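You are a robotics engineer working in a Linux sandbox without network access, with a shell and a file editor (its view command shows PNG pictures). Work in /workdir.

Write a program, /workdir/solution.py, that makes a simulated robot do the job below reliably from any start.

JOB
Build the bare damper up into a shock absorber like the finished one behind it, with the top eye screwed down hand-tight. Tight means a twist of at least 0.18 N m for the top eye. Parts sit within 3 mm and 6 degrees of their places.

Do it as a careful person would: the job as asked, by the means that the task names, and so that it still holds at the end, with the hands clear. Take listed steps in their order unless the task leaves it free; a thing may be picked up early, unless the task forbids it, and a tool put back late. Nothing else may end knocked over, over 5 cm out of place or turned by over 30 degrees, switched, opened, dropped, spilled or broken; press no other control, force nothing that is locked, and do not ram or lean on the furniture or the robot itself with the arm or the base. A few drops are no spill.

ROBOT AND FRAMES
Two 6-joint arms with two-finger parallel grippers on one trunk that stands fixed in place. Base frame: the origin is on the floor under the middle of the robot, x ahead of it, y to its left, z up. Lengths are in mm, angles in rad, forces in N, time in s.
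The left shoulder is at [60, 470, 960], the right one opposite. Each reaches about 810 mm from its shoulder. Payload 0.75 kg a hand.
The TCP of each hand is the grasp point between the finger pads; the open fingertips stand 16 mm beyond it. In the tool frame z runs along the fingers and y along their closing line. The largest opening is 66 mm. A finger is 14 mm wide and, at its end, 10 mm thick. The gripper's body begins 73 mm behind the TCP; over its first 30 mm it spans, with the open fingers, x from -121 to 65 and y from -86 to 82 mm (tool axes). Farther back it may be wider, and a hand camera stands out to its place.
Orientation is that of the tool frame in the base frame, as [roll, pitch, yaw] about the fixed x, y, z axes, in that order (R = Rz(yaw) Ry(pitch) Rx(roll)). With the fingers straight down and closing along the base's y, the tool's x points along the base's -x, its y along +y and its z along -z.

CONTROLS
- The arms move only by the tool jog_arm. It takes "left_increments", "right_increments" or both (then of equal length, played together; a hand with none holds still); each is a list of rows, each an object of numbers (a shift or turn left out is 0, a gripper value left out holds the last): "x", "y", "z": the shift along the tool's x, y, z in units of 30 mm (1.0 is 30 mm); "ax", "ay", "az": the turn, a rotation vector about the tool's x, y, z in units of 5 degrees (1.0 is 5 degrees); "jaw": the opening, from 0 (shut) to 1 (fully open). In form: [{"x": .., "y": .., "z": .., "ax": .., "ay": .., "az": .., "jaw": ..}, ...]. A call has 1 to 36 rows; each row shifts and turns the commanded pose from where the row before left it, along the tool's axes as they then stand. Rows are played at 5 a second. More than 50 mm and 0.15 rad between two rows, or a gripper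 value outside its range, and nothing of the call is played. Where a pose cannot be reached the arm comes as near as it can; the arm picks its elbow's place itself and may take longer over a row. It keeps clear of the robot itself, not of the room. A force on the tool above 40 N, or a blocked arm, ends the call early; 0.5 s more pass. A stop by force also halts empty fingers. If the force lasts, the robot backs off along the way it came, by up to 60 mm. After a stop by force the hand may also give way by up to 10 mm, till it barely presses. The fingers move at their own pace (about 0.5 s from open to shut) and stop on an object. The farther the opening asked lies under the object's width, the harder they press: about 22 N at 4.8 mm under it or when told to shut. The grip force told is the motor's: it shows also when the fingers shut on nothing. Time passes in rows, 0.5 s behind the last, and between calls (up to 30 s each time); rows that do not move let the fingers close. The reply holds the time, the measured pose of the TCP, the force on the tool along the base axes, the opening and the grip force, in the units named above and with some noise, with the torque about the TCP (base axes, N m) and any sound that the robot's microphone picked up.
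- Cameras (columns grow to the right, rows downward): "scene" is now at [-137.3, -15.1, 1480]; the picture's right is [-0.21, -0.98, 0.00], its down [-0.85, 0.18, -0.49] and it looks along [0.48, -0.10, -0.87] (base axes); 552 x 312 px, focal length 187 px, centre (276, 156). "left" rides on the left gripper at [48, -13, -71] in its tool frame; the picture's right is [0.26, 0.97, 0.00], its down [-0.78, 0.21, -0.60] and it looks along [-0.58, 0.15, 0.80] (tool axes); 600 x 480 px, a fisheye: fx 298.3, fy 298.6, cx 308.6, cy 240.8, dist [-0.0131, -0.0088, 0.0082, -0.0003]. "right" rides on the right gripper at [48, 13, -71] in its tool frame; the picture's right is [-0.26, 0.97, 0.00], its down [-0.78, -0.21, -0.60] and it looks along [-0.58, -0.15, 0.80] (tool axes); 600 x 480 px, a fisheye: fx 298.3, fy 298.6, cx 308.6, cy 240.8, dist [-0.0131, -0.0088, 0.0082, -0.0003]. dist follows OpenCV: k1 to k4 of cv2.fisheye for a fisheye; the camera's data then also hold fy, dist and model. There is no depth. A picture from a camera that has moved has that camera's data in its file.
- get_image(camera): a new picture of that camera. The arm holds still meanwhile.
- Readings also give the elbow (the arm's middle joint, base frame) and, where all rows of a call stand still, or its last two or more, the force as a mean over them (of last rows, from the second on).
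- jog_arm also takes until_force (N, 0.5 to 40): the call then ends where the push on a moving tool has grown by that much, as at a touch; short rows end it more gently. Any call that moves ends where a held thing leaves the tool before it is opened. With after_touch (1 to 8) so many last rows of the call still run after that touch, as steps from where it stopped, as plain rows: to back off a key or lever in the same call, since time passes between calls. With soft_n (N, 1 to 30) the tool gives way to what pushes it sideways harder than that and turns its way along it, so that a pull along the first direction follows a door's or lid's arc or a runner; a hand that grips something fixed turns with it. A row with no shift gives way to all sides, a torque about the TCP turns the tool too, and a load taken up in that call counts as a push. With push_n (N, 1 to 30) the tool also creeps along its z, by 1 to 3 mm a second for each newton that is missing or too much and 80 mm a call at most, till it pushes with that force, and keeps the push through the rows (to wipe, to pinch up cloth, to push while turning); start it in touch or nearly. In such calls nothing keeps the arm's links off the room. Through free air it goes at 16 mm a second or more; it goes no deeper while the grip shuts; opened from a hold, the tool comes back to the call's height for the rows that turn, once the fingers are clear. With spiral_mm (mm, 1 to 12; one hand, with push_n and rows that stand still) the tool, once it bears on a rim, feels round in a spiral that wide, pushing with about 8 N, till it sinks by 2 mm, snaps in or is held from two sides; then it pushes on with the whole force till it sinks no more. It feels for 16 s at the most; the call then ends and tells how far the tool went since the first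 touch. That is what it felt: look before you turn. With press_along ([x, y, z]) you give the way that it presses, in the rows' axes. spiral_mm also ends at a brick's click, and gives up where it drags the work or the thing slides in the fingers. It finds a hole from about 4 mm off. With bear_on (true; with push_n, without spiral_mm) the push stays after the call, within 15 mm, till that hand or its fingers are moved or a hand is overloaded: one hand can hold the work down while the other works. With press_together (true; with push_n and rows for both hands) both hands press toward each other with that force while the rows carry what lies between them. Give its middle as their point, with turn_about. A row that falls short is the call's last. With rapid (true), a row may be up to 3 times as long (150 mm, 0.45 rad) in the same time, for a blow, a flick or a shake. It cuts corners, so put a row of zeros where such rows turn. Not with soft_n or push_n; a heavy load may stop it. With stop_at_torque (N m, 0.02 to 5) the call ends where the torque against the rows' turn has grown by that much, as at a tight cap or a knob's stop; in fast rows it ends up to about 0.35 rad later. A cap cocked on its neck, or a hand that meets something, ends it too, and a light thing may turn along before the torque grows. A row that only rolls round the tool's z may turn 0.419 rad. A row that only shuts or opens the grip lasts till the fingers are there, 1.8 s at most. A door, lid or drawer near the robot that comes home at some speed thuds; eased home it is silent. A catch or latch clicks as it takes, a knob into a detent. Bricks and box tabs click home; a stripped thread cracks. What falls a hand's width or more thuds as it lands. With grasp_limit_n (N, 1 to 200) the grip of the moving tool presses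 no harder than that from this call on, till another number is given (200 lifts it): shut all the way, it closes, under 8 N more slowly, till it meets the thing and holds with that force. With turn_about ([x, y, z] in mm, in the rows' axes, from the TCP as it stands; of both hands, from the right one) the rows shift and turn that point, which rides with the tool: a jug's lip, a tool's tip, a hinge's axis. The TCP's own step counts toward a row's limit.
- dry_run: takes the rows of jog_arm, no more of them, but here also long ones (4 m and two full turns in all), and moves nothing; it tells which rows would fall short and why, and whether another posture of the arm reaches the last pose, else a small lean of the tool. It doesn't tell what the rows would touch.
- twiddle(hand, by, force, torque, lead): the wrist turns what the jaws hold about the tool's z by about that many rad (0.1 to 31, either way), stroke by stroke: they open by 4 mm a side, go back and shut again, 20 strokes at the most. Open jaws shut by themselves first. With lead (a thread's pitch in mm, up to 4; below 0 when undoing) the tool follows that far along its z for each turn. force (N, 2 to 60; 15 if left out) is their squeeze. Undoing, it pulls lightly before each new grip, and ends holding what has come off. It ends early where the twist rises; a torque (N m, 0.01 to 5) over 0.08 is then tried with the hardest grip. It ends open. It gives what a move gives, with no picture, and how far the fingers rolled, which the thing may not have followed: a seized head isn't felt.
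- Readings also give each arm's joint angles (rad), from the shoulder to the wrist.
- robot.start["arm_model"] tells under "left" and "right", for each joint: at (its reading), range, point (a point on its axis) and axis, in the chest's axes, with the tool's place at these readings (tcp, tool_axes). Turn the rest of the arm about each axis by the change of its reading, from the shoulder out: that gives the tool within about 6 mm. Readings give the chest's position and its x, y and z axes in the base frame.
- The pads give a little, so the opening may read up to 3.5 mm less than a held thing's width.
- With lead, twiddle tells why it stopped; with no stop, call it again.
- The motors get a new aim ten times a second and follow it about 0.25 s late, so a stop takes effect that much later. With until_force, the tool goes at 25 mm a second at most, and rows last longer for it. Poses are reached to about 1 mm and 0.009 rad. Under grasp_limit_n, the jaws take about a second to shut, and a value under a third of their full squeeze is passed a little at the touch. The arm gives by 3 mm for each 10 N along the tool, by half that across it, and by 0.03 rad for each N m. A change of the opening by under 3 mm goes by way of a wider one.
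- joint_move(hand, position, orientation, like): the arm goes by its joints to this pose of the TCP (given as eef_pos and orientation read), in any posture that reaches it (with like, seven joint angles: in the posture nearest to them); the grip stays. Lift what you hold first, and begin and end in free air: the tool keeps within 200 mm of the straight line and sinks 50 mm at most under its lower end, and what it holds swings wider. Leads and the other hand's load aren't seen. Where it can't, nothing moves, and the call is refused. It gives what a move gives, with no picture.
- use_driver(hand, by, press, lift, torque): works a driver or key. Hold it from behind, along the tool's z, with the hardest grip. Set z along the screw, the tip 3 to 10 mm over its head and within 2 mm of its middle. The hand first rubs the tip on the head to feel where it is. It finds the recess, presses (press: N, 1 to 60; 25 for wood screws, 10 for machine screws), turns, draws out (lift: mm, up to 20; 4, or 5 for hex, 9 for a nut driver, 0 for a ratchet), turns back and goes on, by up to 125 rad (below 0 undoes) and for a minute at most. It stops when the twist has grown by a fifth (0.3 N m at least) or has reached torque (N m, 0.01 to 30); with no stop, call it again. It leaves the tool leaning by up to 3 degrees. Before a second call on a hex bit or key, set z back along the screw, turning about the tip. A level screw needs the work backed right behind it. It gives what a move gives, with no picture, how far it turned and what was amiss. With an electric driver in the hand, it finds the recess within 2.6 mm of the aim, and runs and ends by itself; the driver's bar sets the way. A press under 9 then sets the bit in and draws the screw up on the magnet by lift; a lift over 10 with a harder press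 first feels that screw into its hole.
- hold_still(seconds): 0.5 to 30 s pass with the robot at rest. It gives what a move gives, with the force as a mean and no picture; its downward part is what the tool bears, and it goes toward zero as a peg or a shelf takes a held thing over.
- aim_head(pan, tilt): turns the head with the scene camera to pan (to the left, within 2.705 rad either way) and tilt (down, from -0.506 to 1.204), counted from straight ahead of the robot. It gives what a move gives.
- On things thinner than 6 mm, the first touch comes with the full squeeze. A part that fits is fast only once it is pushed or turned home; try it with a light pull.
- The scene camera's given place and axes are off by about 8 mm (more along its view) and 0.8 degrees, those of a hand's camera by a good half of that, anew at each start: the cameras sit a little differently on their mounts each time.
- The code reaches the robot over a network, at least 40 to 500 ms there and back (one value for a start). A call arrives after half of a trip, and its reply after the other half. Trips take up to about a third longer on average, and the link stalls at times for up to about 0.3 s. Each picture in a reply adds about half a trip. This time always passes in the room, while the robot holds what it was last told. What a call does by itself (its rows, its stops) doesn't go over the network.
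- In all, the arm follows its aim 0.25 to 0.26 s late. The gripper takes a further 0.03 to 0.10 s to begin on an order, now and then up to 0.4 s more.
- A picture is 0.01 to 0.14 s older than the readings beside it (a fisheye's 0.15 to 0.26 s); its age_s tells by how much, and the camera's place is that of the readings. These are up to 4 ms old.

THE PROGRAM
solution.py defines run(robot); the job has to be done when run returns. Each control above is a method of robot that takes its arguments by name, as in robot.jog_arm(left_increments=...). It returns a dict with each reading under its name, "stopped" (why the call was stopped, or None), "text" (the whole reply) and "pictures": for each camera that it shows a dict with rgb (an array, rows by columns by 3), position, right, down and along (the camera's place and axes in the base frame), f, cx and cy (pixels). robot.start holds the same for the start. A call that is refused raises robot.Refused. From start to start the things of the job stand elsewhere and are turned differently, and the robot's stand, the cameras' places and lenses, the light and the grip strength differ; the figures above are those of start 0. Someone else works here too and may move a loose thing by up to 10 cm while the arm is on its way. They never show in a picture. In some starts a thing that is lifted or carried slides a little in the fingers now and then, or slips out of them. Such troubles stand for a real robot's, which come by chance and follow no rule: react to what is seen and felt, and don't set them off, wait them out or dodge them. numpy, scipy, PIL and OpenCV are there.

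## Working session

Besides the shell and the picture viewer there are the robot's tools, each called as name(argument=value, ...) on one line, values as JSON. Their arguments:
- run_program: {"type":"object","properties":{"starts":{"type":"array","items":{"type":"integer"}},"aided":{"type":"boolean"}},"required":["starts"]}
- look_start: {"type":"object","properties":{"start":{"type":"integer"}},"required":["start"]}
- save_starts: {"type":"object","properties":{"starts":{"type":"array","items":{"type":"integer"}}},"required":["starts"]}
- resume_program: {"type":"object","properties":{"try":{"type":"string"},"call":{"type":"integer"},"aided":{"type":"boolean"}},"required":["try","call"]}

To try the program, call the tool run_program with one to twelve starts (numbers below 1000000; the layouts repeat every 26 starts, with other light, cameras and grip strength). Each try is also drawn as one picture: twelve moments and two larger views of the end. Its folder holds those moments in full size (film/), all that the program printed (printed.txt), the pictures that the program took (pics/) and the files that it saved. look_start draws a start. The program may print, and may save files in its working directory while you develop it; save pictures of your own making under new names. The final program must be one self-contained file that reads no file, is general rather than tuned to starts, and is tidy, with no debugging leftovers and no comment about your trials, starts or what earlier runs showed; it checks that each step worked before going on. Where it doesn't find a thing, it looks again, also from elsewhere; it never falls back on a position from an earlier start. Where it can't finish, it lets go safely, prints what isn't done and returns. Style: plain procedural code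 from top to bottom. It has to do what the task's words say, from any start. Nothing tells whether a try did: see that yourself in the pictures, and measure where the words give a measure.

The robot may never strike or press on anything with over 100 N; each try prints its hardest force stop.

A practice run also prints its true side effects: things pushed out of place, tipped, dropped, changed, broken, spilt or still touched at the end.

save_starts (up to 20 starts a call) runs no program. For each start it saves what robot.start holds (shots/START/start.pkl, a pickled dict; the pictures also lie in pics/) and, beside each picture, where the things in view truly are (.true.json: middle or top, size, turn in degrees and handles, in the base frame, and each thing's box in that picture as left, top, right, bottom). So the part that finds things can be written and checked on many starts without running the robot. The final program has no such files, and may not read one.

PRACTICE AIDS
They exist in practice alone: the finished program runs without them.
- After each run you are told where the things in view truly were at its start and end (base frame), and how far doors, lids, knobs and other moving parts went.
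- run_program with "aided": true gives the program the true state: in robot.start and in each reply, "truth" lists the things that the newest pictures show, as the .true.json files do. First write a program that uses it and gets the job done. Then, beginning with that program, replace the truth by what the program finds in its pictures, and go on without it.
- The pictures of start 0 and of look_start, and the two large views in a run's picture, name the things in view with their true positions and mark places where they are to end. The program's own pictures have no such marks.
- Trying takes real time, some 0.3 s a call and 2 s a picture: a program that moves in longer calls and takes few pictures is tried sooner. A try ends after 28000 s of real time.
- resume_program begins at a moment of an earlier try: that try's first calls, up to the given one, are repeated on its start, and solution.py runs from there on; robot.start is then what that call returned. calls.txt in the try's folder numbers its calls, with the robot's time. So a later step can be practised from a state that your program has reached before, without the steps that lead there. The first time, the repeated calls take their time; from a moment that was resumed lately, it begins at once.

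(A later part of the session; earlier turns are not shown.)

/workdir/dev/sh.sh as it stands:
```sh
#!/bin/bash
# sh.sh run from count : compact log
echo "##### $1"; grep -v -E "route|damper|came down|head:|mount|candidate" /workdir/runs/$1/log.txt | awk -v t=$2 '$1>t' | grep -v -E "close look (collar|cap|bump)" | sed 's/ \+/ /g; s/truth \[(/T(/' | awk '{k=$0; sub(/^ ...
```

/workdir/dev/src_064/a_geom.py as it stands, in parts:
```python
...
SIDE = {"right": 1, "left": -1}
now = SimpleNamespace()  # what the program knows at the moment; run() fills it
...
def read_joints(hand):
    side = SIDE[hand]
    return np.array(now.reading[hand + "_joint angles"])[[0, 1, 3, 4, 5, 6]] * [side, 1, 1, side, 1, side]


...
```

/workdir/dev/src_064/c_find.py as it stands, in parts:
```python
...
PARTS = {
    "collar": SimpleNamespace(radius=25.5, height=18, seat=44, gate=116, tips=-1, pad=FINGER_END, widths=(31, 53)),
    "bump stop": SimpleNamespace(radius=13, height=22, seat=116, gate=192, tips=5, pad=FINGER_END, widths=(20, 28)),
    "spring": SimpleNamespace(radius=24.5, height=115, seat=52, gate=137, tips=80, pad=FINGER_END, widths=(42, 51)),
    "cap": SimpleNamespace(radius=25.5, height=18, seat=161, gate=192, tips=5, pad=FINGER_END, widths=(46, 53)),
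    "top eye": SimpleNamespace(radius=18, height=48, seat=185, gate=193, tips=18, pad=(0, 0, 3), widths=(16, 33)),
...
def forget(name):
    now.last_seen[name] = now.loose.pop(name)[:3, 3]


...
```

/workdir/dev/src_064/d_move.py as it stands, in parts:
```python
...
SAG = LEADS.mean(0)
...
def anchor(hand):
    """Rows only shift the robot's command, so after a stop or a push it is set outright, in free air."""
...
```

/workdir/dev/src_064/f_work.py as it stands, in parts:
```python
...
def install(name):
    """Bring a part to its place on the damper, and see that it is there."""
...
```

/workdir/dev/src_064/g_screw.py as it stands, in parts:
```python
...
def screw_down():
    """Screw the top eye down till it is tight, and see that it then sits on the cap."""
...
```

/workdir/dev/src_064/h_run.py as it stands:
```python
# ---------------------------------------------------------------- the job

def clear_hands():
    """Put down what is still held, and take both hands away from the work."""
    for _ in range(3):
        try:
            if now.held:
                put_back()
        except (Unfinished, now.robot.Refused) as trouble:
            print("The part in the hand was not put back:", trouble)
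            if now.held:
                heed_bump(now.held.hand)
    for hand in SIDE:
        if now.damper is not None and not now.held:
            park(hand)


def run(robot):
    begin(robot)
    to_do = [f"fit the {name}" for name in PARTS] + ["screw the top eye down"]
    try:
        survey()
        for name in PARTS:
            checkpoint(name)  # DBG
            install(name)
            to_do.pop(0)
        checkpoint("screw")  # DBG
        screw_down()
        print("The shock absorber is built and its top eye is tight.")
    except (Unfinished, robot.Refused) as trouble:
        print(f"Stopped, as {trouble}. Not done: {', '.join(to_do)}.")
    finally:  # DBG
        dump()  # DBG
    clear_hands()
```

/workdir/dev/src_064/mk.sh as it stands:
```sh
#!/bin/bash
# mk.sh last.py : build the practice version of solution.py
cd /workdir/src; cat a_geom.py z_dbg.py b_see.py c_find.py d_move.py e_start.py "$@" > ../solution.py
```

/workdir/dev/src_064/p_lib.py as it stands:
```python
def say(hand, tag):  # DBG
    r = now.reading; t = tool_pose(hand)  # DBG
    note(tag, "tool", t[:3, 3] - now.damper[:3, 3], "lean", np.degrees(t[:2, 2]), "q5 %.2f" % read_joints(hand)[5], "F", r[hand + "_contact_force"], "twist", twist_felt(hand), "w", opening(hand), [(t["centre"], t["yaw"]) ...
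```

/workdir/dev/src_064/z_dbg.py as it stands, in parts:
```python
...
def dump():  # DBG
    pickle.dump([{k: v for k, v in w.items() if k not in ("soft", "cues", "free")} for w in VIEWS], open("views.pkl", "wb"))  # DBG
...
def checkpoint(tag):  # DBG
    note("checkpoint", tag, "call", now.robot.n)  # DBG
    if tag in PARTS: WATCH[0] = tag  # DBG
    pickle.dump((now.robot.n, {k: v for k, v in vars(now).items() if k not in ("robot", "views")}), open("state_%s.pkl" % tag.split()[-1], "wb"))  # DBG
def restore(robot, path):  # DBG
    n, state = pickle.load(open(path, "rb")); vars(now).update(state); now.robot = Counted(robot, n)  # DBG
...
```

run_program(starts=[189,190,191,192,193,194,195,196,197])

```text
start 189: the program ran to its end; ended at 727 s after 234 calls; force stops 0; side effects: none; picture: runs/064_start189/film.png
truly, at the start (base frame, mm): spring collar middle [415.0, -23.0, 739.0], turned -84.0 degrees; yellow bump stop middle [509.0, -17.0, 741.0], turned 31.0 degrees; red shock spring middle [331.0, -225.0, 787.0], turned -141.0 degrees; black spring cap middle [328.0, -334.0, 739.0], turned 22.0 degrees; top eye middle [414.0, 50.0, 754.0], turned -130.0 degrees; silver gear shaft middle [370.0, -465.0, 777.0], turned 90.0 degrees; small red-sealed bearing middle [285.0, -465.0, 742.0], turned 90.0 degrees; brown gear shaft middle [370.0, -529.0, 777.0], turned 90.0 degrees; shaft block middle [325.0, -497.0, 742.0], turned -90.0 degrees; large red-sealed bearing middle [285.0, -529.0, 744.0], turned 90.0 degrees; medium brown gear middle [495.0, -485.0, 740.0], turned -120.0 degrees
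truly, at the end (base frame, mm): spring collar middle [330.0, -100.0, 783.0], turned -65.0 degrees; yellow bump stop middle [330.0, -100.0, 856.0], turned 35.0 degrees; red shock spring middle [330.0, -100.0, 839.0], turned -132.0 degrees; black spring cap middle [330.0, -100.0, 900.0], turned 51.0 degrees; top eye middle [330.0, -100.0, 933.0], turned 19.0 degrees; silver gear shaft middle [370.0, -465.0, 777.0], turned 90.0 degrees; brown gear shaft middle [370.0, -529.0, 777.0], turned 90.0 degrees; small red-sealed bearing middle [285.0, -465.0, 742.0], turned 90.0 degrees; shaft block middle [325.0, -497.0, 742.0], turned -90.0 degrees; large red-sealed bearing middle [285.0, -529.0, 744.0], turned 90.0 degrees; medium brown gear middle [495.0, -485.0, 740.0], turned -120.0 degrees; small silver gear middle [495.0, -570.0, 740.0], turned 70.0 degrees
The top eye stands a twist of 0.45 N m.
The shock absorber is built and its top eye is tight.

start 190: the program ran to its end; ended at 543 s after 183 calls; force stops 0; side effects: none; picture: runs/064_start190/film.png
truly, at the start (base frame, mm): spring collar middle [421.0, -83.0, 739.0], turned 145.0 degrees; yellow bump stop middle [360.0, 71.0, 741.0], turned 0.0 degrees; red shock spring middle [435.0, 95.0, 787.0], turned -55.0 degrees; black spring cap middle [287.0, -174.0, 739.0], turned -135.0 degrees; top eye middle [353.0, 135.0, 754.0], turned -24.0 degrees; silver gear shaft middle [370.0, -415.0, 777.0], turned 90.0 degrees; small red-sealed bearing middle [285.0, -415.0, 742.0], turned 90.0 degrees
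truly, at the end (base frame, mm): spring collar middle [330.0, -50.0, 783.0], turned -124.0 degrees; yellow bump stop middle [330.0, -50.0, 856.0], turned 14.0 degrees; red shock spring middle [330.0, -51.0, 839.0], turned -74.0 degrees; black spring cap middle [330.0, -50.0, 900.0], turned -112.0 degrees; top eye middle [330.0, -50.0, 933.0], turned -95.0 degrees; silver gear shaft middle [370.0, -415.0, 777.0], turned 90.0 degrees; brown gear shaft middle [370.0, -479.0, 777.0], turned 90.0 degrees; small red-sealed bearing middle [285.0, -415.0, 742.0], turned 90.0 degrees; large red-sealed bearing middle [285.0, -479.0, 744.0], turned 90.0 degrees; shaft block middle [325.0, -447.0, 742.0], turned -90.0 degrees; medium brown gear middle [495.0, -435.0, 740.0], turned -120.0 degrees; small silver gear middle [495.0, -520.0, 740.0], turned 70.0 degrees; large brown gear middle [495.0, -610.0, 740.0], turned -52.0 degrees
The top eye stands a twist of 0.47 N m.
The shock absorber is built and its top eye is tight.

start 191: the program ran to its end; ended at 581 s after 183 calls; force stops 0; side effects: none; picture: runs/064_start191/film.png
truly, at the start (base frame, mm): spring collar middle [379.0, -39.0, 739.0], turned 10.0 degrees; yellow bump stop middle [315.0, -272.0, 741.0], turned -69.0 degrees; red shock spring middle [462.0, -178.0, 787.0], turned 8.0 degrees; black spring cap middle [402.0, -275.0, 739.0], turned -138.0 degrees; top eye middle [573.0, -146.0, 754.0], turned -19.0 degrees; silver gear shaft middle [420.0, -515.0, 777.0], turned 90.0 degrees; small red-sealed bearing middle [335.0, -515.0, 742.0], turned 90.0 degrees
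truly, at the end (base frame, mm): spring collar middle [380.0, -150.0, 783.0], turned -26.0 degrees; yellow bump stop middle [380.0, -150.0, 856.0], turned -60.0 degrees; red shock spring middle [381.0, -150.0, 839.0], turned 34.0 degrees; black spring cap middle [380.0, -150.0, 900.0], turned -116.0 degrees; top eye middle [380.0, -150.0, 933.0], turned 13.0 degrees; silver gear shaft middle [420.0, -515.0, 777.0], turned 90.0 degrees; brown gear shaft middle [420.0, -579.0, 777.0], turned 90.0 degrees; small red-sealed bearing middle [335.0, -515.0, 742.0], turned 90.0 degrees; shaft block middle [375.0, -547.0, 742.0], turned -90.0 degrees; large red-sealed bearing middle [335.0, -579.0, 744.0], turned 90.0 degrees; medium brown gear middle [545.0, -535.0, 740.0], turned -120.0 degrees
The top eye stands a twist of 0.48 N m.
The shock absorber is built and its top eye is tight.

start 192: the program ran to its end; ended at 553 s after 187 calls; force stops 0; side effects: none; picture: runs/064_start192/film.png
truly, at the start (base frame, mm): spring collar middle [596.0, 116.0, 739.0], turned 11.0 degrees; yellow bump stop middle [494.0, -172.0, 741.0], turned -109.0 degrees; red shock spring middle [471.0, 72.0, 787.0], turned -57.0 degrees; black spring cap middle [316.0, 65.0, 739.0], turned -138.0 degrees; top eye middle [332.0, -72.0, 754.0], turned -108.0 degrees; silver gear shaft middle [420.0, -365.0, 777.0], turned 90.0 degrees; small red-sealed bearing middle [335.0, -365.0, 742.0], turned 90.0 degrees
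truly, at the end (base frame, mm): spring collar middle [380.0, 0.0, 783.0], turned -32.0 degrees; yellow bump stop middle [380.0, 0.0, 856.0], turned -67.0 degrees; red shock spring middle [381.0, 0.0, 839.0], turned -66.0 degrees; black spring cap middle [380.0, 0.0, 900.0], turned 178.0 degrees; top eye middle [380.0, 0.0, 933.0], turned 179.0 degrees; brown gear shaft middle [420.0, -429.0, 777.0], turned 90.0 degrees; silver gear shaft middle [420.0, -365.0, 777.0], turned 90.0 degrees; large red-sealed bearing middle [335.0, -429.0, 744.0], turned 90.0 degrees; small red-sealed bearing middle [335.0, -365.0, 742.0], turned 90.0 degrees; shaft block middle [375.0, -397.0, 742.0], turned -90.0 degrees; medium brown gear middle [545.0, -385.0, 740.0], turned -120.0 degrees; small silver gear middle [545.0, -470.0, 740.0], turned 70.0 degrees
The top eye stands a twist of 0.48 N m.
The shock absorber is built and its top eye is tight.

start 193: the program ran to its end; ended at 556 s after 188 calls; force stops 0; side effects: none; picture: runs/064_start193/film.png
truly, at the start (base frame, mm): spring collar middle [553.0, 200.0, 739.0], turned -33.0 degrees; yellow bump stop middle [468.0, 138.0, 741.0], turned -141.0 degrees; red shock spring middle [388.0, -92.0, 787.0], turned -132.0 degrees; black spring cap middle [469.0, 13.0, 739.0], turned -10.0 degrees; top eye middle [335.0, -4.0, 754.0], turned 178.0 degrees; silver gear shaft middle [420.0, -265.0, 777.0], turned 90.0 degrees; small red-sealed bearing middle [335.0, -265.0, 742.0], turned 90.0 degrees; shaft block middle [375.0, -297.0, 742.0], turned -90.0 degrees; brown gear shaft middle [420.0, -329.0, 777.0], turned 90.0 degrees; large red-sealed bearing middle [335.0, -329.0, 744.0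], turned 90.0 degrees
truly, at the end (base frame, mm): spring collar middle [380.0, 100.0, 783.0], turned -52.0 degrees; yellow bump stop middle [380.0, 100.0, 856.0], turned -163.0 degrees; red shock spring middle [381.0, 100.0, 839.0], turned -94.0 degrees; black spring cap middle [380.0, 100.0, 900.0], turned -8.0 degrees; top eye middle [380.0, 100.0, 933.0], turned -166.0 degrees; brown gear shaft middle [420.0, -329.0, 777.0], turned 90.0 degrees; silver gear shaft middle [420.0, -265.0, 777.0], turned 90.0 degrees; large red-sealed bearing middle [335.0, -329.0, 744.0], turned 90.0 degrees; shaft block middle [375.0, -297.0, 742.0], turned -90.0 degrees; small red-sealed bearing middle [335.0, -265.0, 742.0], turned 90.0 degrees; large brown gear middle [545.0, -460.0, 740.0], turned -52.0 degrees; small silver gear middle [545.0, -370.0, 740.0], turned 70.0 degrees; long gear tray middle [545.0, -505.0, 735.0], turned -90.0 degrees; large silver gear middle [545.0, -545.0, 740.0], turned -137.0 degrees; medium brown gear middle [545.0, -285.0, 740.0], turned -120.0 degrees; shaft bridge middle [375.0, -695.0, 736.0], turned 0.0 degrees
The top eye stands a twist of 0.43 N m.
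The shock absorber is built and its top eye is tight.

start 194: the program ran to its end; ended at 498 s after 185 calls; force stops 0; side effects: none; picture: runs/064_start194/film.png
truly, at the start (base frame, mm): spring collar middle [558.0, -139.0, 739.0], turned 63.0 degrees; yellow bump stop middle [431.0, -299.0, 741.0], turned 6.0 degrees; red shock spring middle [560.0, 40.0, 787.0], turned -116.0 degrees; black spring cap middle [355.0, -379.0, 739.0], turned -55.0 degrees; top eye middle [341.0, -167.0, 754.0], turned 6.0 degrees; silver gear shaft middle [470.0, -515.0, 777.0], turned 90.0 degrees; small red-sealed bearing middle [385.0, -515.0, 742.0], turned 90.0 degrees; brown gear shaft middle [470.0, -579.0, 777.0], turned 90.0 degrees; shaft block middle [425.0, -547.0, 742.0], turned -90.0 degrees; large red-sealed bearing middle [385.0, -579.0, 744.0], turned 90.0 degrees
truly, at the end (base frame, mm): spring collar middle [430.0, -150.0, 783.0], turned 67.0 degrees; yellow bump stop middle [430.0, -150.0, 856.0], turned 19.0 degrees; red shock spring middle [431.0, -149.0, 839.0], turned 159.0 degrees; black spring cap middle [430.0, -150.0, 900.0], turned -38.0 degrees; top eye middle [430.0, -150.0, 933.0], turned 7.0 degrees; silver gear shaft middle [470.0, -515.0, 777.0], turned 90.0 degrees; small red-sealed bearing middle [385.0, -515.0, 742.0], turned 90.0 degrees; brown gear shaft middle [470.0, -579.0, 777.0], turned 90.0 degrees; large red-sealed bearing middle [385.0, -579.0, 744.0], turned 90.0 degrees; shaft block middle [425.0, -547.0, 742.0], turned -90.0 degrees
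The top eye stands a twist of 0.43 N m.
The shock absorber is built and its top eye is tight.

start 195: the program ran to its end; ended at 540 s after 181 calls; force stops 0; side effects: none; picture: runs/064_start195/film.png
truly, at the start (base frame, mm): spring collar middle [303.0, 128.0, 739.0], turned 25.0 degrees; yellow bump stop middle [246.0, 62.0, 741.0], turned -54.0 degrees; red shock spring middle [478.0, 170.0, 787.0], turned 155.0 degrees; black spring cap middle [349.0, 203.0, 739.0], turned -97.0 degrees; top eye middle [455.0, -71.0, 754.0], turned 56.0 degrees
truly, at the end (base frame, mm): spring collar middle [410.0, 56.0, 783.0], turned 72.0 degrees; yellow bump stop middle [410.0, 57.0, 856.0], turned 53.0 degrees; red shock spring middle [411.0, 56.0, 839.0], turned 141.0 degrees; black spring cap middle [410.0, 56.0, 900.0], turned -108.0 degrees; top eye middle [410.0, 57.0, 933.0], turned 22.0 degrees
The top eye stands a twist of 0.46 N m.
The shock absorber is built and its top eye is tight.

start 196: the program ran to its end; ended at 545 s after 191 calls; force stops 0; side effects: none; picture: runs/064_start196/film.png
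truly, at the start (base frame, mm): spring collar middle [493.0, -60.0, 739.0], turned -154.0 degrees; yellow bump stop middle [556.0, 10.0, 741.0], turned 42.0 degrees; red shock spring middle [476.0, 44.0, 787.0], turned -171.0 degrees; black spring cap middle [322.0, 72.0, 739.0], turned -45.0 degrees; top eye middle [283.0, -175.0, 754.0], turned 168.0 degrees; silver gear shaft middle [370.0, -415.0, 777.0], turned 90.0 degrees; small red-sealed bearing middle [285.0, -415.0, 742.0], turned 90.0 degrees; brown gear shaft middle [370.0, -479.0, 777.0], turned 90.0 degrees; shaft block middle [325.0, -447.0, 742.0], turned -90.0 degrees; medium brown gear middle [495.0, -435.0, 740.0], turned -120.0 degrees; large red-sealed bearing middle [285.0, -479.0, 744.0], turned 90.0 degrees
truly, at the end (base frame, mm): spring collar middle [330.0, -50.0, 783.0], turned -67.0 degrees; yellow bump stop middle [330.0, -50.0, 856.0], turned -48.0 degrees; red shock spring middle [331.0, -49.0, 839.0], turned 168.0 degrees; black spring cap middle [330.0, -50.0, 900.0], turned -47.0 degrees; top eye middle [330.0, -50.0, 933.0], turned -160.0 degrees; silver gear shaft middle [370.0, -415.0, 777.0], turned 90.0 degrees; brown gear shaft middle [370.0, -479.0, 777.0], turned 90.0 degrees; small red-sealed bearing middle [285.0, -415.0, 742.0], turned 90.0 degrees; large red-sealed bearing middle [285.0, -479.0, 744.0], turned 90.0 degrees; shaft block middle [325.0, -447.0, 742.0], turned -90.0 degrees; medium brown gear middle [495.0, -435.0, 740.0], turned -120.0 degrees; small silver gear middle [495.0, -520.0, 740.0], turned 70.0 degrees; large brown gear middle [495.0, -610.0, 740.0], turned -52.0 degrees
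The top eye stands a twist of 0.43 N m.
The shock absorber is built and its top eye is tight.

start 197: the program ran to its end; ended at 542 s after 185 calls; force stops 0; side effects: none; picture: runs/064_start197/film.png
truly, at the start (base frame, mm): spring collar middle [305.0, -294.0, 739.0], turned 165.0 degrees; yellow bump stop middle [248.0, -83.0, 741.0], turned -81.0 degrees; red shock spring middle [433.0, 26.0, 787.0], turned -113.0 degrees; black spring cap middle [434.0, -248.0, 739.0], turned 79.0 degrees; top eye middle [446.0, -106.0, 754.0], turned -130.0 degrees; silver gear shaft middle [370.0, -465.0, 777.0], turned 90.0 degrees; brown gear shaft middle [370.0, -529.0, 777.0], turned 90.0 degrees; small red-sealed bearing middle [285.0, -465.0, 742.0], turned 90.0 degrees; medium brown gear middle [495.0, -485.0, 740.0], turned -120.0 degrees; shaft block middle [325.0, -497.0, 742.0], turned -90.0 degrees; large red-sealed bearing middle [285.0, -529.0, 744.0], turned 90.0 degrees; small silver gear middle [495.0, -570.0, 740.0], turned 70.0 degrees
truly, at the end (base frame, mm): spring collar middle [330.0, -99.0, 783.0], turned -168.0 degrees; yellow bump stop middle [330.0, -100.0, 856.0], turned -169.0 degrees; red shock spring middle [331.0, -99.0, 839.0], turned -107.0 degrees; black spring cap middle [330.0, -100.0, 900.0], turned -24.0 degrees; top eye middle [330.0, -100.0, 933.0], turned -161.0 degrees; silver gear shaft middle [370.0, -465.0, 777.0], turned 90.0 degrees; brown gear shaft middle [370.0, -529.0, 777.0], turned 90.0 degrees; small red-sealed bearing middle [285.0, -465.0, 742.0], turned 90.0 degrees; shaft block middle [325.0, -497.0, 742.0], turned -90.0 degrees; large red-sealed bearing middle [285.0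, -529.0, 744.0], turned 90.0 degrees; medium brown gear middle [495.0, -485.0, 740.0], turned -120.0 degrees; small silver gear middle [495.0, -570.0, 740.0], turned 70.0 degrees
The top eye stands a twist of 0.45 N m.
The shock absorber is built and its top eye is tight.
```

```bash
cd /workdir; cat src/p_res.py; dev/sh.sh 058_start184 60 16; sed -n 20,42p runs/058_start184/calls.txt; grep checkpoint runs/058_start184/log.txt; ls runs/058_start184; dev/sh.sh 058_start176 230 40; grep checkpoint runs/058_start176/log.txt
```

```text
whole_run = run


def run(robot):
    start = dict(robot.start)
    start.update(robot.jog_arm(left_increments=[{"z": -1.0}] * 4 + [{}] * 2, right_increments=[{}] * 6))
    counted = Counted(robot); counted.start = start
    whole_run(counted)
##### 058_start184
 65.9 T('eye', [351.0, 165.0, 754.0], -53.0, 0)]
 73.3 T('eye', [351.0, 165.0, 754.0], -53.0, 0)] #6
 79.3 T('eye', [351.0, 165.0, 754.0], -53.0, 0)] #7
 79.3 finished [ 559. -102. 730.] 1.46 #8
 79.3 finished [ 230.47 -150.75 1.33 0.06 -0.04 0.23] 0.68
 79.3 checkpoint collar call 24
 79.3 === plan collar 1.23 left 12.00 3.04
 79.3 T('collar', [258.0, 138.0, 739.0], 12.0, 0)]
101.3 T('collar', [232.0, 212.0, 739.0], 15.0, 0)]
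101.3 T('collar', [228.0, 224.0, 739.0], 18.0, 0)]
101.3 close look top eye [ 0.1 1.17 1.29 0. 0. -0.03] 0.66 #9
109.0 === plan collar 1009.24 left 0.00 -144.18 #10
109.0 === shift aside collar 10.95 left
128.8 jog left {} None {'left hand out of reach, approached as far as the arm can': "row 5 (row 5: the arm would meet th
131.7 jog left {} None {'left hand out of reach, approached as far as the arm can': "row 10 (row 10: the arm would meet 
134.7 jog left {} None {'left hand out of reach, approached as far as the arm can': "row 10 (row 10: the arm would meet 
20 66.2 s get_image
21 73.3 s jog_arm
22 73.7 s get_image
23 79.3 s jog_arm
24 79.7 s get_image
25 87.9 s get_image
26 93.6 s jog_arm
27 101.3 s jog_arm
28 101.6 s get_image
29 102.1 s get_image
30 109.0 s jog_arm
31 109.3 s get_image
32 118.6 s get_image
33 127.0 s jog_arm
34 128.8 s jog_arm
35 131.7 s jog_arm
36 134.7 s jog_arm
37 142.9 s jog_arm
38 145.4 s jog_arm
39 146.5 s joint_move
40 146.8 s get_image
41 155.0 s jog_arm
42 155.3 s get_image
 79.3 checkpoint collar call 24
calls.txt
film
film.png
log.txt
pics
printed.txt
solution.py
state_collar.pkl
views.pkl
##### 058_start176
231.8 down foot [ -0.31 -0.03 161.18] tip [-0.11 -0.31] F [ 2.89 -0.27 1.7 ]
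234.6 down foot [ -0.21 -0.32 140.94] tip [0.16 0.08] F [0.5 0.65 2. ]
237.2 down foot [ -0.13 0.13 121.45] tip [-0.02 0.17] F [ 0.12 -0.16 2.7 ]
239.0 down foot [ 0.47 -0.22 116.9 ] tip [0.1 0.08] F [2. 0.06 7.1 ]
249.4 T('stop', [330.0, -100.0, 856.0], -41.0, 0)]
249.4 seat bump stop [ 0.08 -0.13 116.4 0.28 -0.15 -0.6 ] 0.80 #22
249.4 seat bump stop [ -0.07 -0.31 116.66 0.44 -0.25 -1. ] 0.80
249.4 checkpoint spring call 82
249.4 === plan spring 0.04 right 0.00 38.86
259.6 T('spring', [488.0, -141.0, 787.0], -161.0, 0)]
259.6 close look spring [ 1.47 0.77 -0.51 0. 0. 3.47] 0.69 #23
264.1 close look spring [ 0.86 -0.57 1.09 0. 0. 38.45] 0.67 #24
271.7 gripped spring 48.50 33.10
275.2 jog right {} stopped in row 12 (right hand): the held thing left the tool; the commanded pose is now the measured 
281.4 T('spring', [415.0, -78.0, 755.0], -132.0, 90)]
281.4 === stand up spring 1025.16 right 6.38 right 3.43 #25
293.1 close look spring [-0.91 -2.16 0.89 0. 0. -0.12] 0.68 #26
297.1 close look spring [ 0.03 -0.53 0.71 0. 0. 0.04] 0.63 #27
304.1 gripped spring 48.60 32.80
309.6 T('spring', [490.0, -139.0, 791.0], -114.0, 90)]
309.6 in hand spring [ 0.42 -0.49 -1.2 0.03 -0.14 -31.42] [-57.01 -0.25 10.5 ] 0.66 48.60 #28
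337.0 jog right {} stopped in row 6 (right hand): the arm was blocked (hand on something outside); the commanded pose is
341.8 jog right {} stopped in row 19 (right hand): the arm was blocked (hand on something outside); the commanded pose i
346.8 jog right {} stopped in row 20 (right hand): the arm was blocked (hand on something outside); the commanded pose i
 79.5 checkpoint collar call 23
191.3 checkpoint bump stop call 59
249.4 checkpoint spring call 82
```

```bash
cd /workdir; awk '$2>270 && $2<285' runs/058_start176/calls.txt; cat > src/p_res2.py <<'E'


def run(robot):
    late = robot.start["clock"] > 200
    restore(robot, "/workdir/runs/058_start176/state_spring.pkl" if late else "/workdir/runs/058_start184/state_collar.pkl")
    now.reading = robot.start
    for hand in SIDE:
        now.command[hand], now.adrift[hand] = read_joints(hand) + SAG, True
    now.parked = {"left": late, "right": not late}
    anchor("right" if late else "left")
    if late:
        now.stood["spring"] = now.loose["spring"][:3, 3]; forget("spring")
    try:
        for name in PARTS:
            if name not in now.fitted:
                checkpoint(name); install(name)
        screw_down()
        print("built")
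    except Unfinished as trouble:
        print("Stopped", trouble)
    finally:
        dump()
    clear_hands()
E
cd src; ./mk.sh f_work.py g_screw.py p_lib.py h_run.py p_res2.py
```

```text
88 270.3 s jog_arm
89 271.7 s jog_arm
90 275.2 s jog_arm
91 276.8 s jog_arm
92 280.4 s jog_arm
93 281.4 s joint_move
94 281.7 s get_image
```

resume_program(try="058_start184", call=28, aided=true)

```text
start 184: the program crashed; ended at 100 s after 0 calls; force stops 0; side effects: none; picture: runs/065_start184/film.png
truly, at the start (base frame, mm): spring collar middle [258.0, 138.0, 739.0], turned 12.0 degrees; yellow bump stop middle [433.0, 4.0, 741.0], turned -76.0 degrees; red shock spring middle [304.0, 241.0, 787.0], turned -1.0 degrees; black spring cap middle [369.0, -73.0, 739.0], turned -111.0 degrees; top eye middle [351.0, 165.0, 754.0], turned -53.0 degrees; silver gear shaft middle [370.0, -315.0, 777.0], turned 90.0 degrees; small red-sealed bearing middle [285.0, -315.0, 742.0], turned 90.0 degrees
truly, at the end (base frame, mm): spring collar middle [228.0, 224.0, 739.0], turned 18.0 degrees; yellow bump stop middle [433.0, 4.0, 741.0], turned -76.0 degrees; red shock spring middle [304.0, 241.0, 787.0], turned -1.0 degrees; black spring cap middle [369.0, -73.0, 739.0], turned -111.0 degrees; top eye middle [351.0, 165.0, 754.0], turned -53.0 degrees; brown gear shaft middle [370.0, -379.0, 777.0], turned 90.0 degrees; silver gear shaft middle [370.0, -315.0, 777.0], turned 90.0 degrees; large red-sealed bearing middle [285.0, -379.0, 744.0], turned 90.0 degrees; shaft block middle [325.0, -347.0, 742.0], turned -90.0 degrees; small red-sealed bearing middle [285.0, -315.0, 742.0], turned 90.0 degrees; small silver gear middle [495.0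, -420.0, 740.0], turned 70.0 degrees; large brown gear middle [495.0, -510.0, 740.0], turned -52.0 degrees; medium brown gear middle [495.0, -335.0, 740.0], turned -120.0 degrees; long gear tray middle [495.0, -555.0, 735.0], turned -90.0 degrees; large silver gear middle [495.0, -595.0, 740.0], turned -137.0 degrees
Traceback (most recent call last):
  File "solution.py", line 1809, in run
    late = robot.start["clock"] > 200
           ~~~~~~~~~~~^^^^^^^^^
KeyError: 'clock'
```

```bash
cd /workdir/src; sed -i 's/    late = robot.start\["clock"\] > 200/    reading = robot.hold_still(seconds=0.5); late = reading["clock"] > 200/; s/    now.reading = robot.start/    now.reading = reading/' p_res2.py; ./mk.sh f_work.py g_screw.py p_lib.py h_run.py p_res2.py
```

```text
(no output)
```

resume_program(try="058_start184", call=28, aided=true)

```text
start 184: the program ran to its end; ended at 818 s after 237 calls; force stops 0; side effects: none; picture: runs/066_start184/film.png
truly, at the start (base frame, mm): spring collar middle [258.0, 138.0, 739.0], turned 12.0 degrees; yellow bump stop middle [433.0, 4.0, 741.0], turned -76.0 degrees; red shock spring middle [304.0, 241.0, 787.0], turned -1.0 degrees; black spring cap middle [369.0, -73.0, 739.0], turned -111.0 degrees; top eye middle [351.0, 165.0, 754.0], turned -53.0 degrees; silver gear shaft middle [370.0, -315.0, 777.0], turned 90.0 degrees; small red-sealed bearing middle [285.0, -315.0, 742.0], turned 90.0 degrees
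truly, at the end (base frame, mm): spring collar middle [330.0, 50.0, 783.0], turned 138.0 degrees; yellow bump stop middle [330.0, 50.0, 856.0], turned -71.0 degrees; red shock spring middle [330.0, 49.0, 839.0], turned -23.0 degrees; black spring cap middle [330.0, 50.0, 900.0], turned -127.0 degrees; top eye middle [330.0, 50.0, 933.0], turned -87.0 degrees; brown gear shaft middle [370.0, -379.0, 777.0], turned 90.0 degrees; silver gear shaft middle [370.0, -315.0, 777.0], turned 90.0 degrees; large red-sealed bearing middle [285.0, -379.0, 744.0], turned 90.0 degrees; shaft block middle [325.0, -347.0, 742.0], turned -90.0 degrees; small red-sealed bearing middle [285.0, -315.0, 742.0], turned 90.0 degrees; small silver gear middle [495.0, -420.0, 740.0], turned 70.0 degrees; large brown gear middle [495.0, -510.0, 740.0], turned -52.0 degrees; medium brown gear middle [495.0, -335.0, 740.0], turned -120.0 degrees; long gear tray middle [495.0, -555.0, 735.0], turned -90.0 degrees; large silver gear middle [495.0, -595.0, 740.0], turned -137.0 degrees
Looking again, as the spring has left the fingers.
Looking again, as the collar has left the fingers.
Looking again, as the collar has left the fingers.
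Looking again, as the cap has left the fingers.
The top eye stands a twist of 0.49 N m.
built
```

resume_program(try="058_start176", call=91, aided=true)

```text
start 176: the program ran to its end; ended at 924 s after 198 calls; force stops 0; side effects: none; picture: runs/067_start176/film.png
truly, at the start (base frame, mm): spring collar middle [254.0, -1.0, 739.0], turned 8.0 degrees; yellow bump stop middle [238.0, -95.0, 741.0], turned -58.0 degrees; red shock spring middle [488.0, -141.0, 787.0], turned -161.0 degrees; black spring cap middle [534.0, 53.0, 739.0], turned 114.0 degrees; top eye middle [364.0, 32.0, 754.0], turned -105.0 degrees
truly, at the end (base frame, mm): spring collar middle [330.0, -99.0, 783.0], turned -21.0 degrees; yellow bump stop middle [330.0, -100.0, 856.0], turned -40.0 degrees; red shock spring middle [330.0, -99.0, 839.0], turned -10.0 degrees; black spring cap middle [330.0, -100.0, 900.0], turned 76.0 degrees; top eye middle [330.0, -100.0, 933.0], turned -158.0 degrees; silver gear shaft middle [370.0, -465.0, 777.0], turned 90.0 degrees; brown gear shaft middle [370.0, -529.0, 777.0], turned 90.0 degrees; small red-sealed bearing middle [285.0, -465.0, 742.0], turned 90.0 degrees; large red-sealed bearing middle [285.0, -529.0, 744.0], turned 90.0 degrees; shaft block middle [325.0, -497.0, 742.0], turned -90.0 degrees; medium brown gear middle [495.0, -485.0, 740.0], turned -120.0 degrees; small silver gear middle [495.0, -570.0, 740.0], turned 70.0 degrees
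Looking again, as the top eye has left the fingers.
The top eye stands a twist of 0.43 N m.
built
```

```bash
cd /workdir; cp dev/solution_064.py solution.py; grep -E "=== |jog|put down|HEARD|gripped|truth|in hand" runs/066_start184/log.txt | sed 's/ \+/ /g' | cut -c1-120 | uniq -f1 | awk '$1<700' | head -70; grep -E "=== |jog|put down|HEARD|gripped" runs/067_start176/log.txt | cut -c1-110
```

```text
101.9 === plan collar 1.33 left 0.00 15.04
101.9 truth [('collar', [228.0, 224.0, 739.0], 18.0, 0)]
114.7 === plan collar 1012.74 left 12.00 -143.35
114.7 === shift aside collar 1019.48 left
114.7 === shift aside collar 1015.80 left
114.7 === shift aside spring 0.08 left
146.5 truth [('collar', [228.0, 224.0, 739.0], 18.0, 0)]
157.6 gripped spring 48.30 22.80
160.4 jog left {} stopped in row 9 (left hand): the held thing left the tool; the commanded pose is now the measured one
166.1 truth [('collar', [228.0, 224.0, 739.0], 18.0, 0)]
166.1 === plan collar 1013.58 left 12.00 -143.35
166.1 === shift aside collar 1019.18 left
166.1 === shift aside collar 1014.85 left
166.1 === shift aside spring 0.07 left
196.6 truth [('collar', [228.0, 224.0, 739.0], 18.0, 0)]
207.6 gripped spring 48.50 23.40
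212.8 truth [('collar', [228.0, 224.0, 739.0], 18.0, 0)]
212.8 in hand spring [-0.08 0.41 -0.09 -0.03 -0.01 -3.17] [ 3.38 0.3 95.76] 0.62 48.50
218.5 put down spring [-0.5 0.7 0.3] 0.02
220.0 === plan collar 1.61 left 22.00 168.65
220.0 truth [('collar', [228.0, 224.0, 739.0], 18.0, 0)]
243.6 gripped collar 50.30 23.00
246.5 jog left {} stopped in row 10 (left hand): the held thing left the tool; the commanded pose is now the measured on
257.1 truth [('collar', [228.0, 217.0, 739.0], 14.0, 0)]
257.1 === plan collar 1.57 left 22.00 167.98
257.1 truth [('collar', [228.0, 217.0, 739.0], 14.0, 0)]
280.1 gripped collar 49.90 22.40
282.9 jog left {} stopped in row 9 (left hand): the held thing left the tool; the commanded pose is now the measured one
293.6 truth [('collar', [232.0, 212.0, 739.0], 12.0, 0)]
293.6 === plan collar 1.41 left 22.00 178.81
293.6 truth [('collar', [232.0, 212.0, 739.0], 12.0, 0)]
316.5 gripped collar 49.80 22.50
330.5 truth [('collar', [334.0, 47.0, 957.0], 137.0, 3)]
330.5 in hand collar [-0.65 -0.31 -2.51 -0.25 2.94 0.04] [ 5.16 0.29 18.98] 0.61 49.90
336.1 truth [('collar', [330.0, 49.0, 870.0], 137.0, 1)]
336.1 in hand collar [ 0.26 0.13 0.22 0.02 -0.17 -0.04] [ 5.34 0.17 18.68] 0.57 49.90
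359.1 truth [('collar', [330.0, 50.0, 845.0], 137.0, 2)]
359.1 in hand collar [ 0.03 -0.05 -0.4 0.21 -1.85 -0.02] [ 5.5 0.22 19.05] 0.58 49.80
372.8 truth [('collar', [330.0, 50.0, 783.0], 138.0, 0)]
372.8 === plan bump stop 1.04 left 12.00 -61.05
372.8 truth [('stop', [433.0, 4.0, 741.0], -76.0, 0)]
397.2 gripped bump stop 25.30 23.10
403.6 truth [('stop', [332.0, 51.0, 950.0], -70.0, 0)]
403.6 in hand bump stop [ 0.23 -0.37 1.03 -2.8 -2.35 -0.03] [ 7.67 0.03 21.93] 0.66 25.30
421.6 truth [('stop', [331.0, 50.0, 919.0], -70.0, 4)]
421.6 in hand bump stop [ 0.02 0.09 0.13 -0.75 -0.94 0.07] [ 7.71 0.09 21.79] 0.67 25.30
440.9 truth [('stop', [330.0, 50.0, 856.0], -71.0, 0)]
440.9 === plan spring 0.49 left 12.00 -36.00
447.9 truth [('spring', [470.0, 219.0, 787.0], 0.0, 0)]
460.4 gripped spring 48.30 23.60
466.4 truth [('spring', [330.0, 50.0, 999.0], -23.0, 1)]
466.4 in hand spring [-0.16 0.25 -2.88 0.12 -0.08 -5.27] [22.62 0.08 97.26] 0.53 48.20
497.1 truth [('spring', [330.0, 49.0, 839.0], -23.0, 0)]
497.1 === plan cap 1.49 right 22.00 84.42
516.5 truth [('cap', [369.0, -73.0, 739.0], -111.0, 0)]
527.7 gripped cap 50.00 22.90
527.7 HEARD thud
532.0 jog right {} stopped in row 17 (right hand): the held thing left the tool; the commanded pose is now the measured 
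538.9 truth [('cap', [397.0, -82.0, 739.0], -116.0, 0)]
538.9 === plan cap 1.18 right 22.00 72.43
545.7 truth [('cap', [397.0, -82.0, 739.0], -116.0, 0)]
559.0 gripped cap 49.80 22.50
566.0 truth [('cap', [334.0, 50.0, 953.0], -126.0, 2)]
566.0 in hand cap [ 0.6 1.14 -5.66 2.01 -0.82 -0.01] [ 9.04 -0.22 26.12] 0.75 49.90
579.2 truth [('cap', [331.0, 50.0, 918.0], -127.0, 0)]
579.2 in hand cap [ 0. -0.02 0.02 0.15 -0.05 0.02] [ 9.04 -0.22 26.1 ] 0.72 49.90
591.8 truth [('cap', [330.0, 50.0, 900.0], -127.0, 0)]
591.8 === plan top eye 0.37 left 0.00 -54.83
604.3 truth [('eye', [351.0, 165.0, 754.0], -53.0, 0)]
614.7 gripped top eye 20.80 23.20
280.6 === stand up spring 6.25 left 0.37 right 1.61
311.7 gripped spring 48.20 32.60
327.6 put down spring [ 0.36 -2.1   2.7 ] 2.44
329.0 === plan spring 0.59 right 0.00 48.00
362.4 gripped spring 48.30 33.20
366.4   jog right {} None {'right hand out of reach, approached as far as the arm can': 'row 14 (row 14: the a
414.8 === plan cap 1.84 left 32.00 -23.62
446.8 gripped cap 49.90 33.30
476.2 === plan top eye 0.83 right 12.00 75.75
501.8 gripped top eye 20.50 33.00
570.3 put down top eye [-0.2   1.19  2.21] 0.18
571.7 === plan top eye 0.45 right 12.00 60.00
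580.4 === stand up top eye 1.27 left 0.03 right 1.23
621.7 gripped top eye 20.70 33.40
624.6   jog left {} stopped in row 10 (left hand): the held thing left the tool; the commanded pose is now the
633.5 === stand up top eye 1.23 left 0.18 left 1.23
670.0 gripped top eye 20.60 33.40
683.5 put down top eye [ 1.14 -1.76  0.51] 0.71
684.9 === plan top eye 0.80 right 12.00 48.00
718.1 gripped top eye 20.90 32.50
900.0   jog right {'stop_at_torque': 0.22} stopped in row 15 (right hand): the torque grew by the amount asked
```

```bash
cd /workdir; cmp solution.py dev/solution_064.py && echo same; wc -l solution.py; ls
```

```text
same
1718 solution.py
__pycache__
dev
pics
runs
shots
solution.py
src
start0
```

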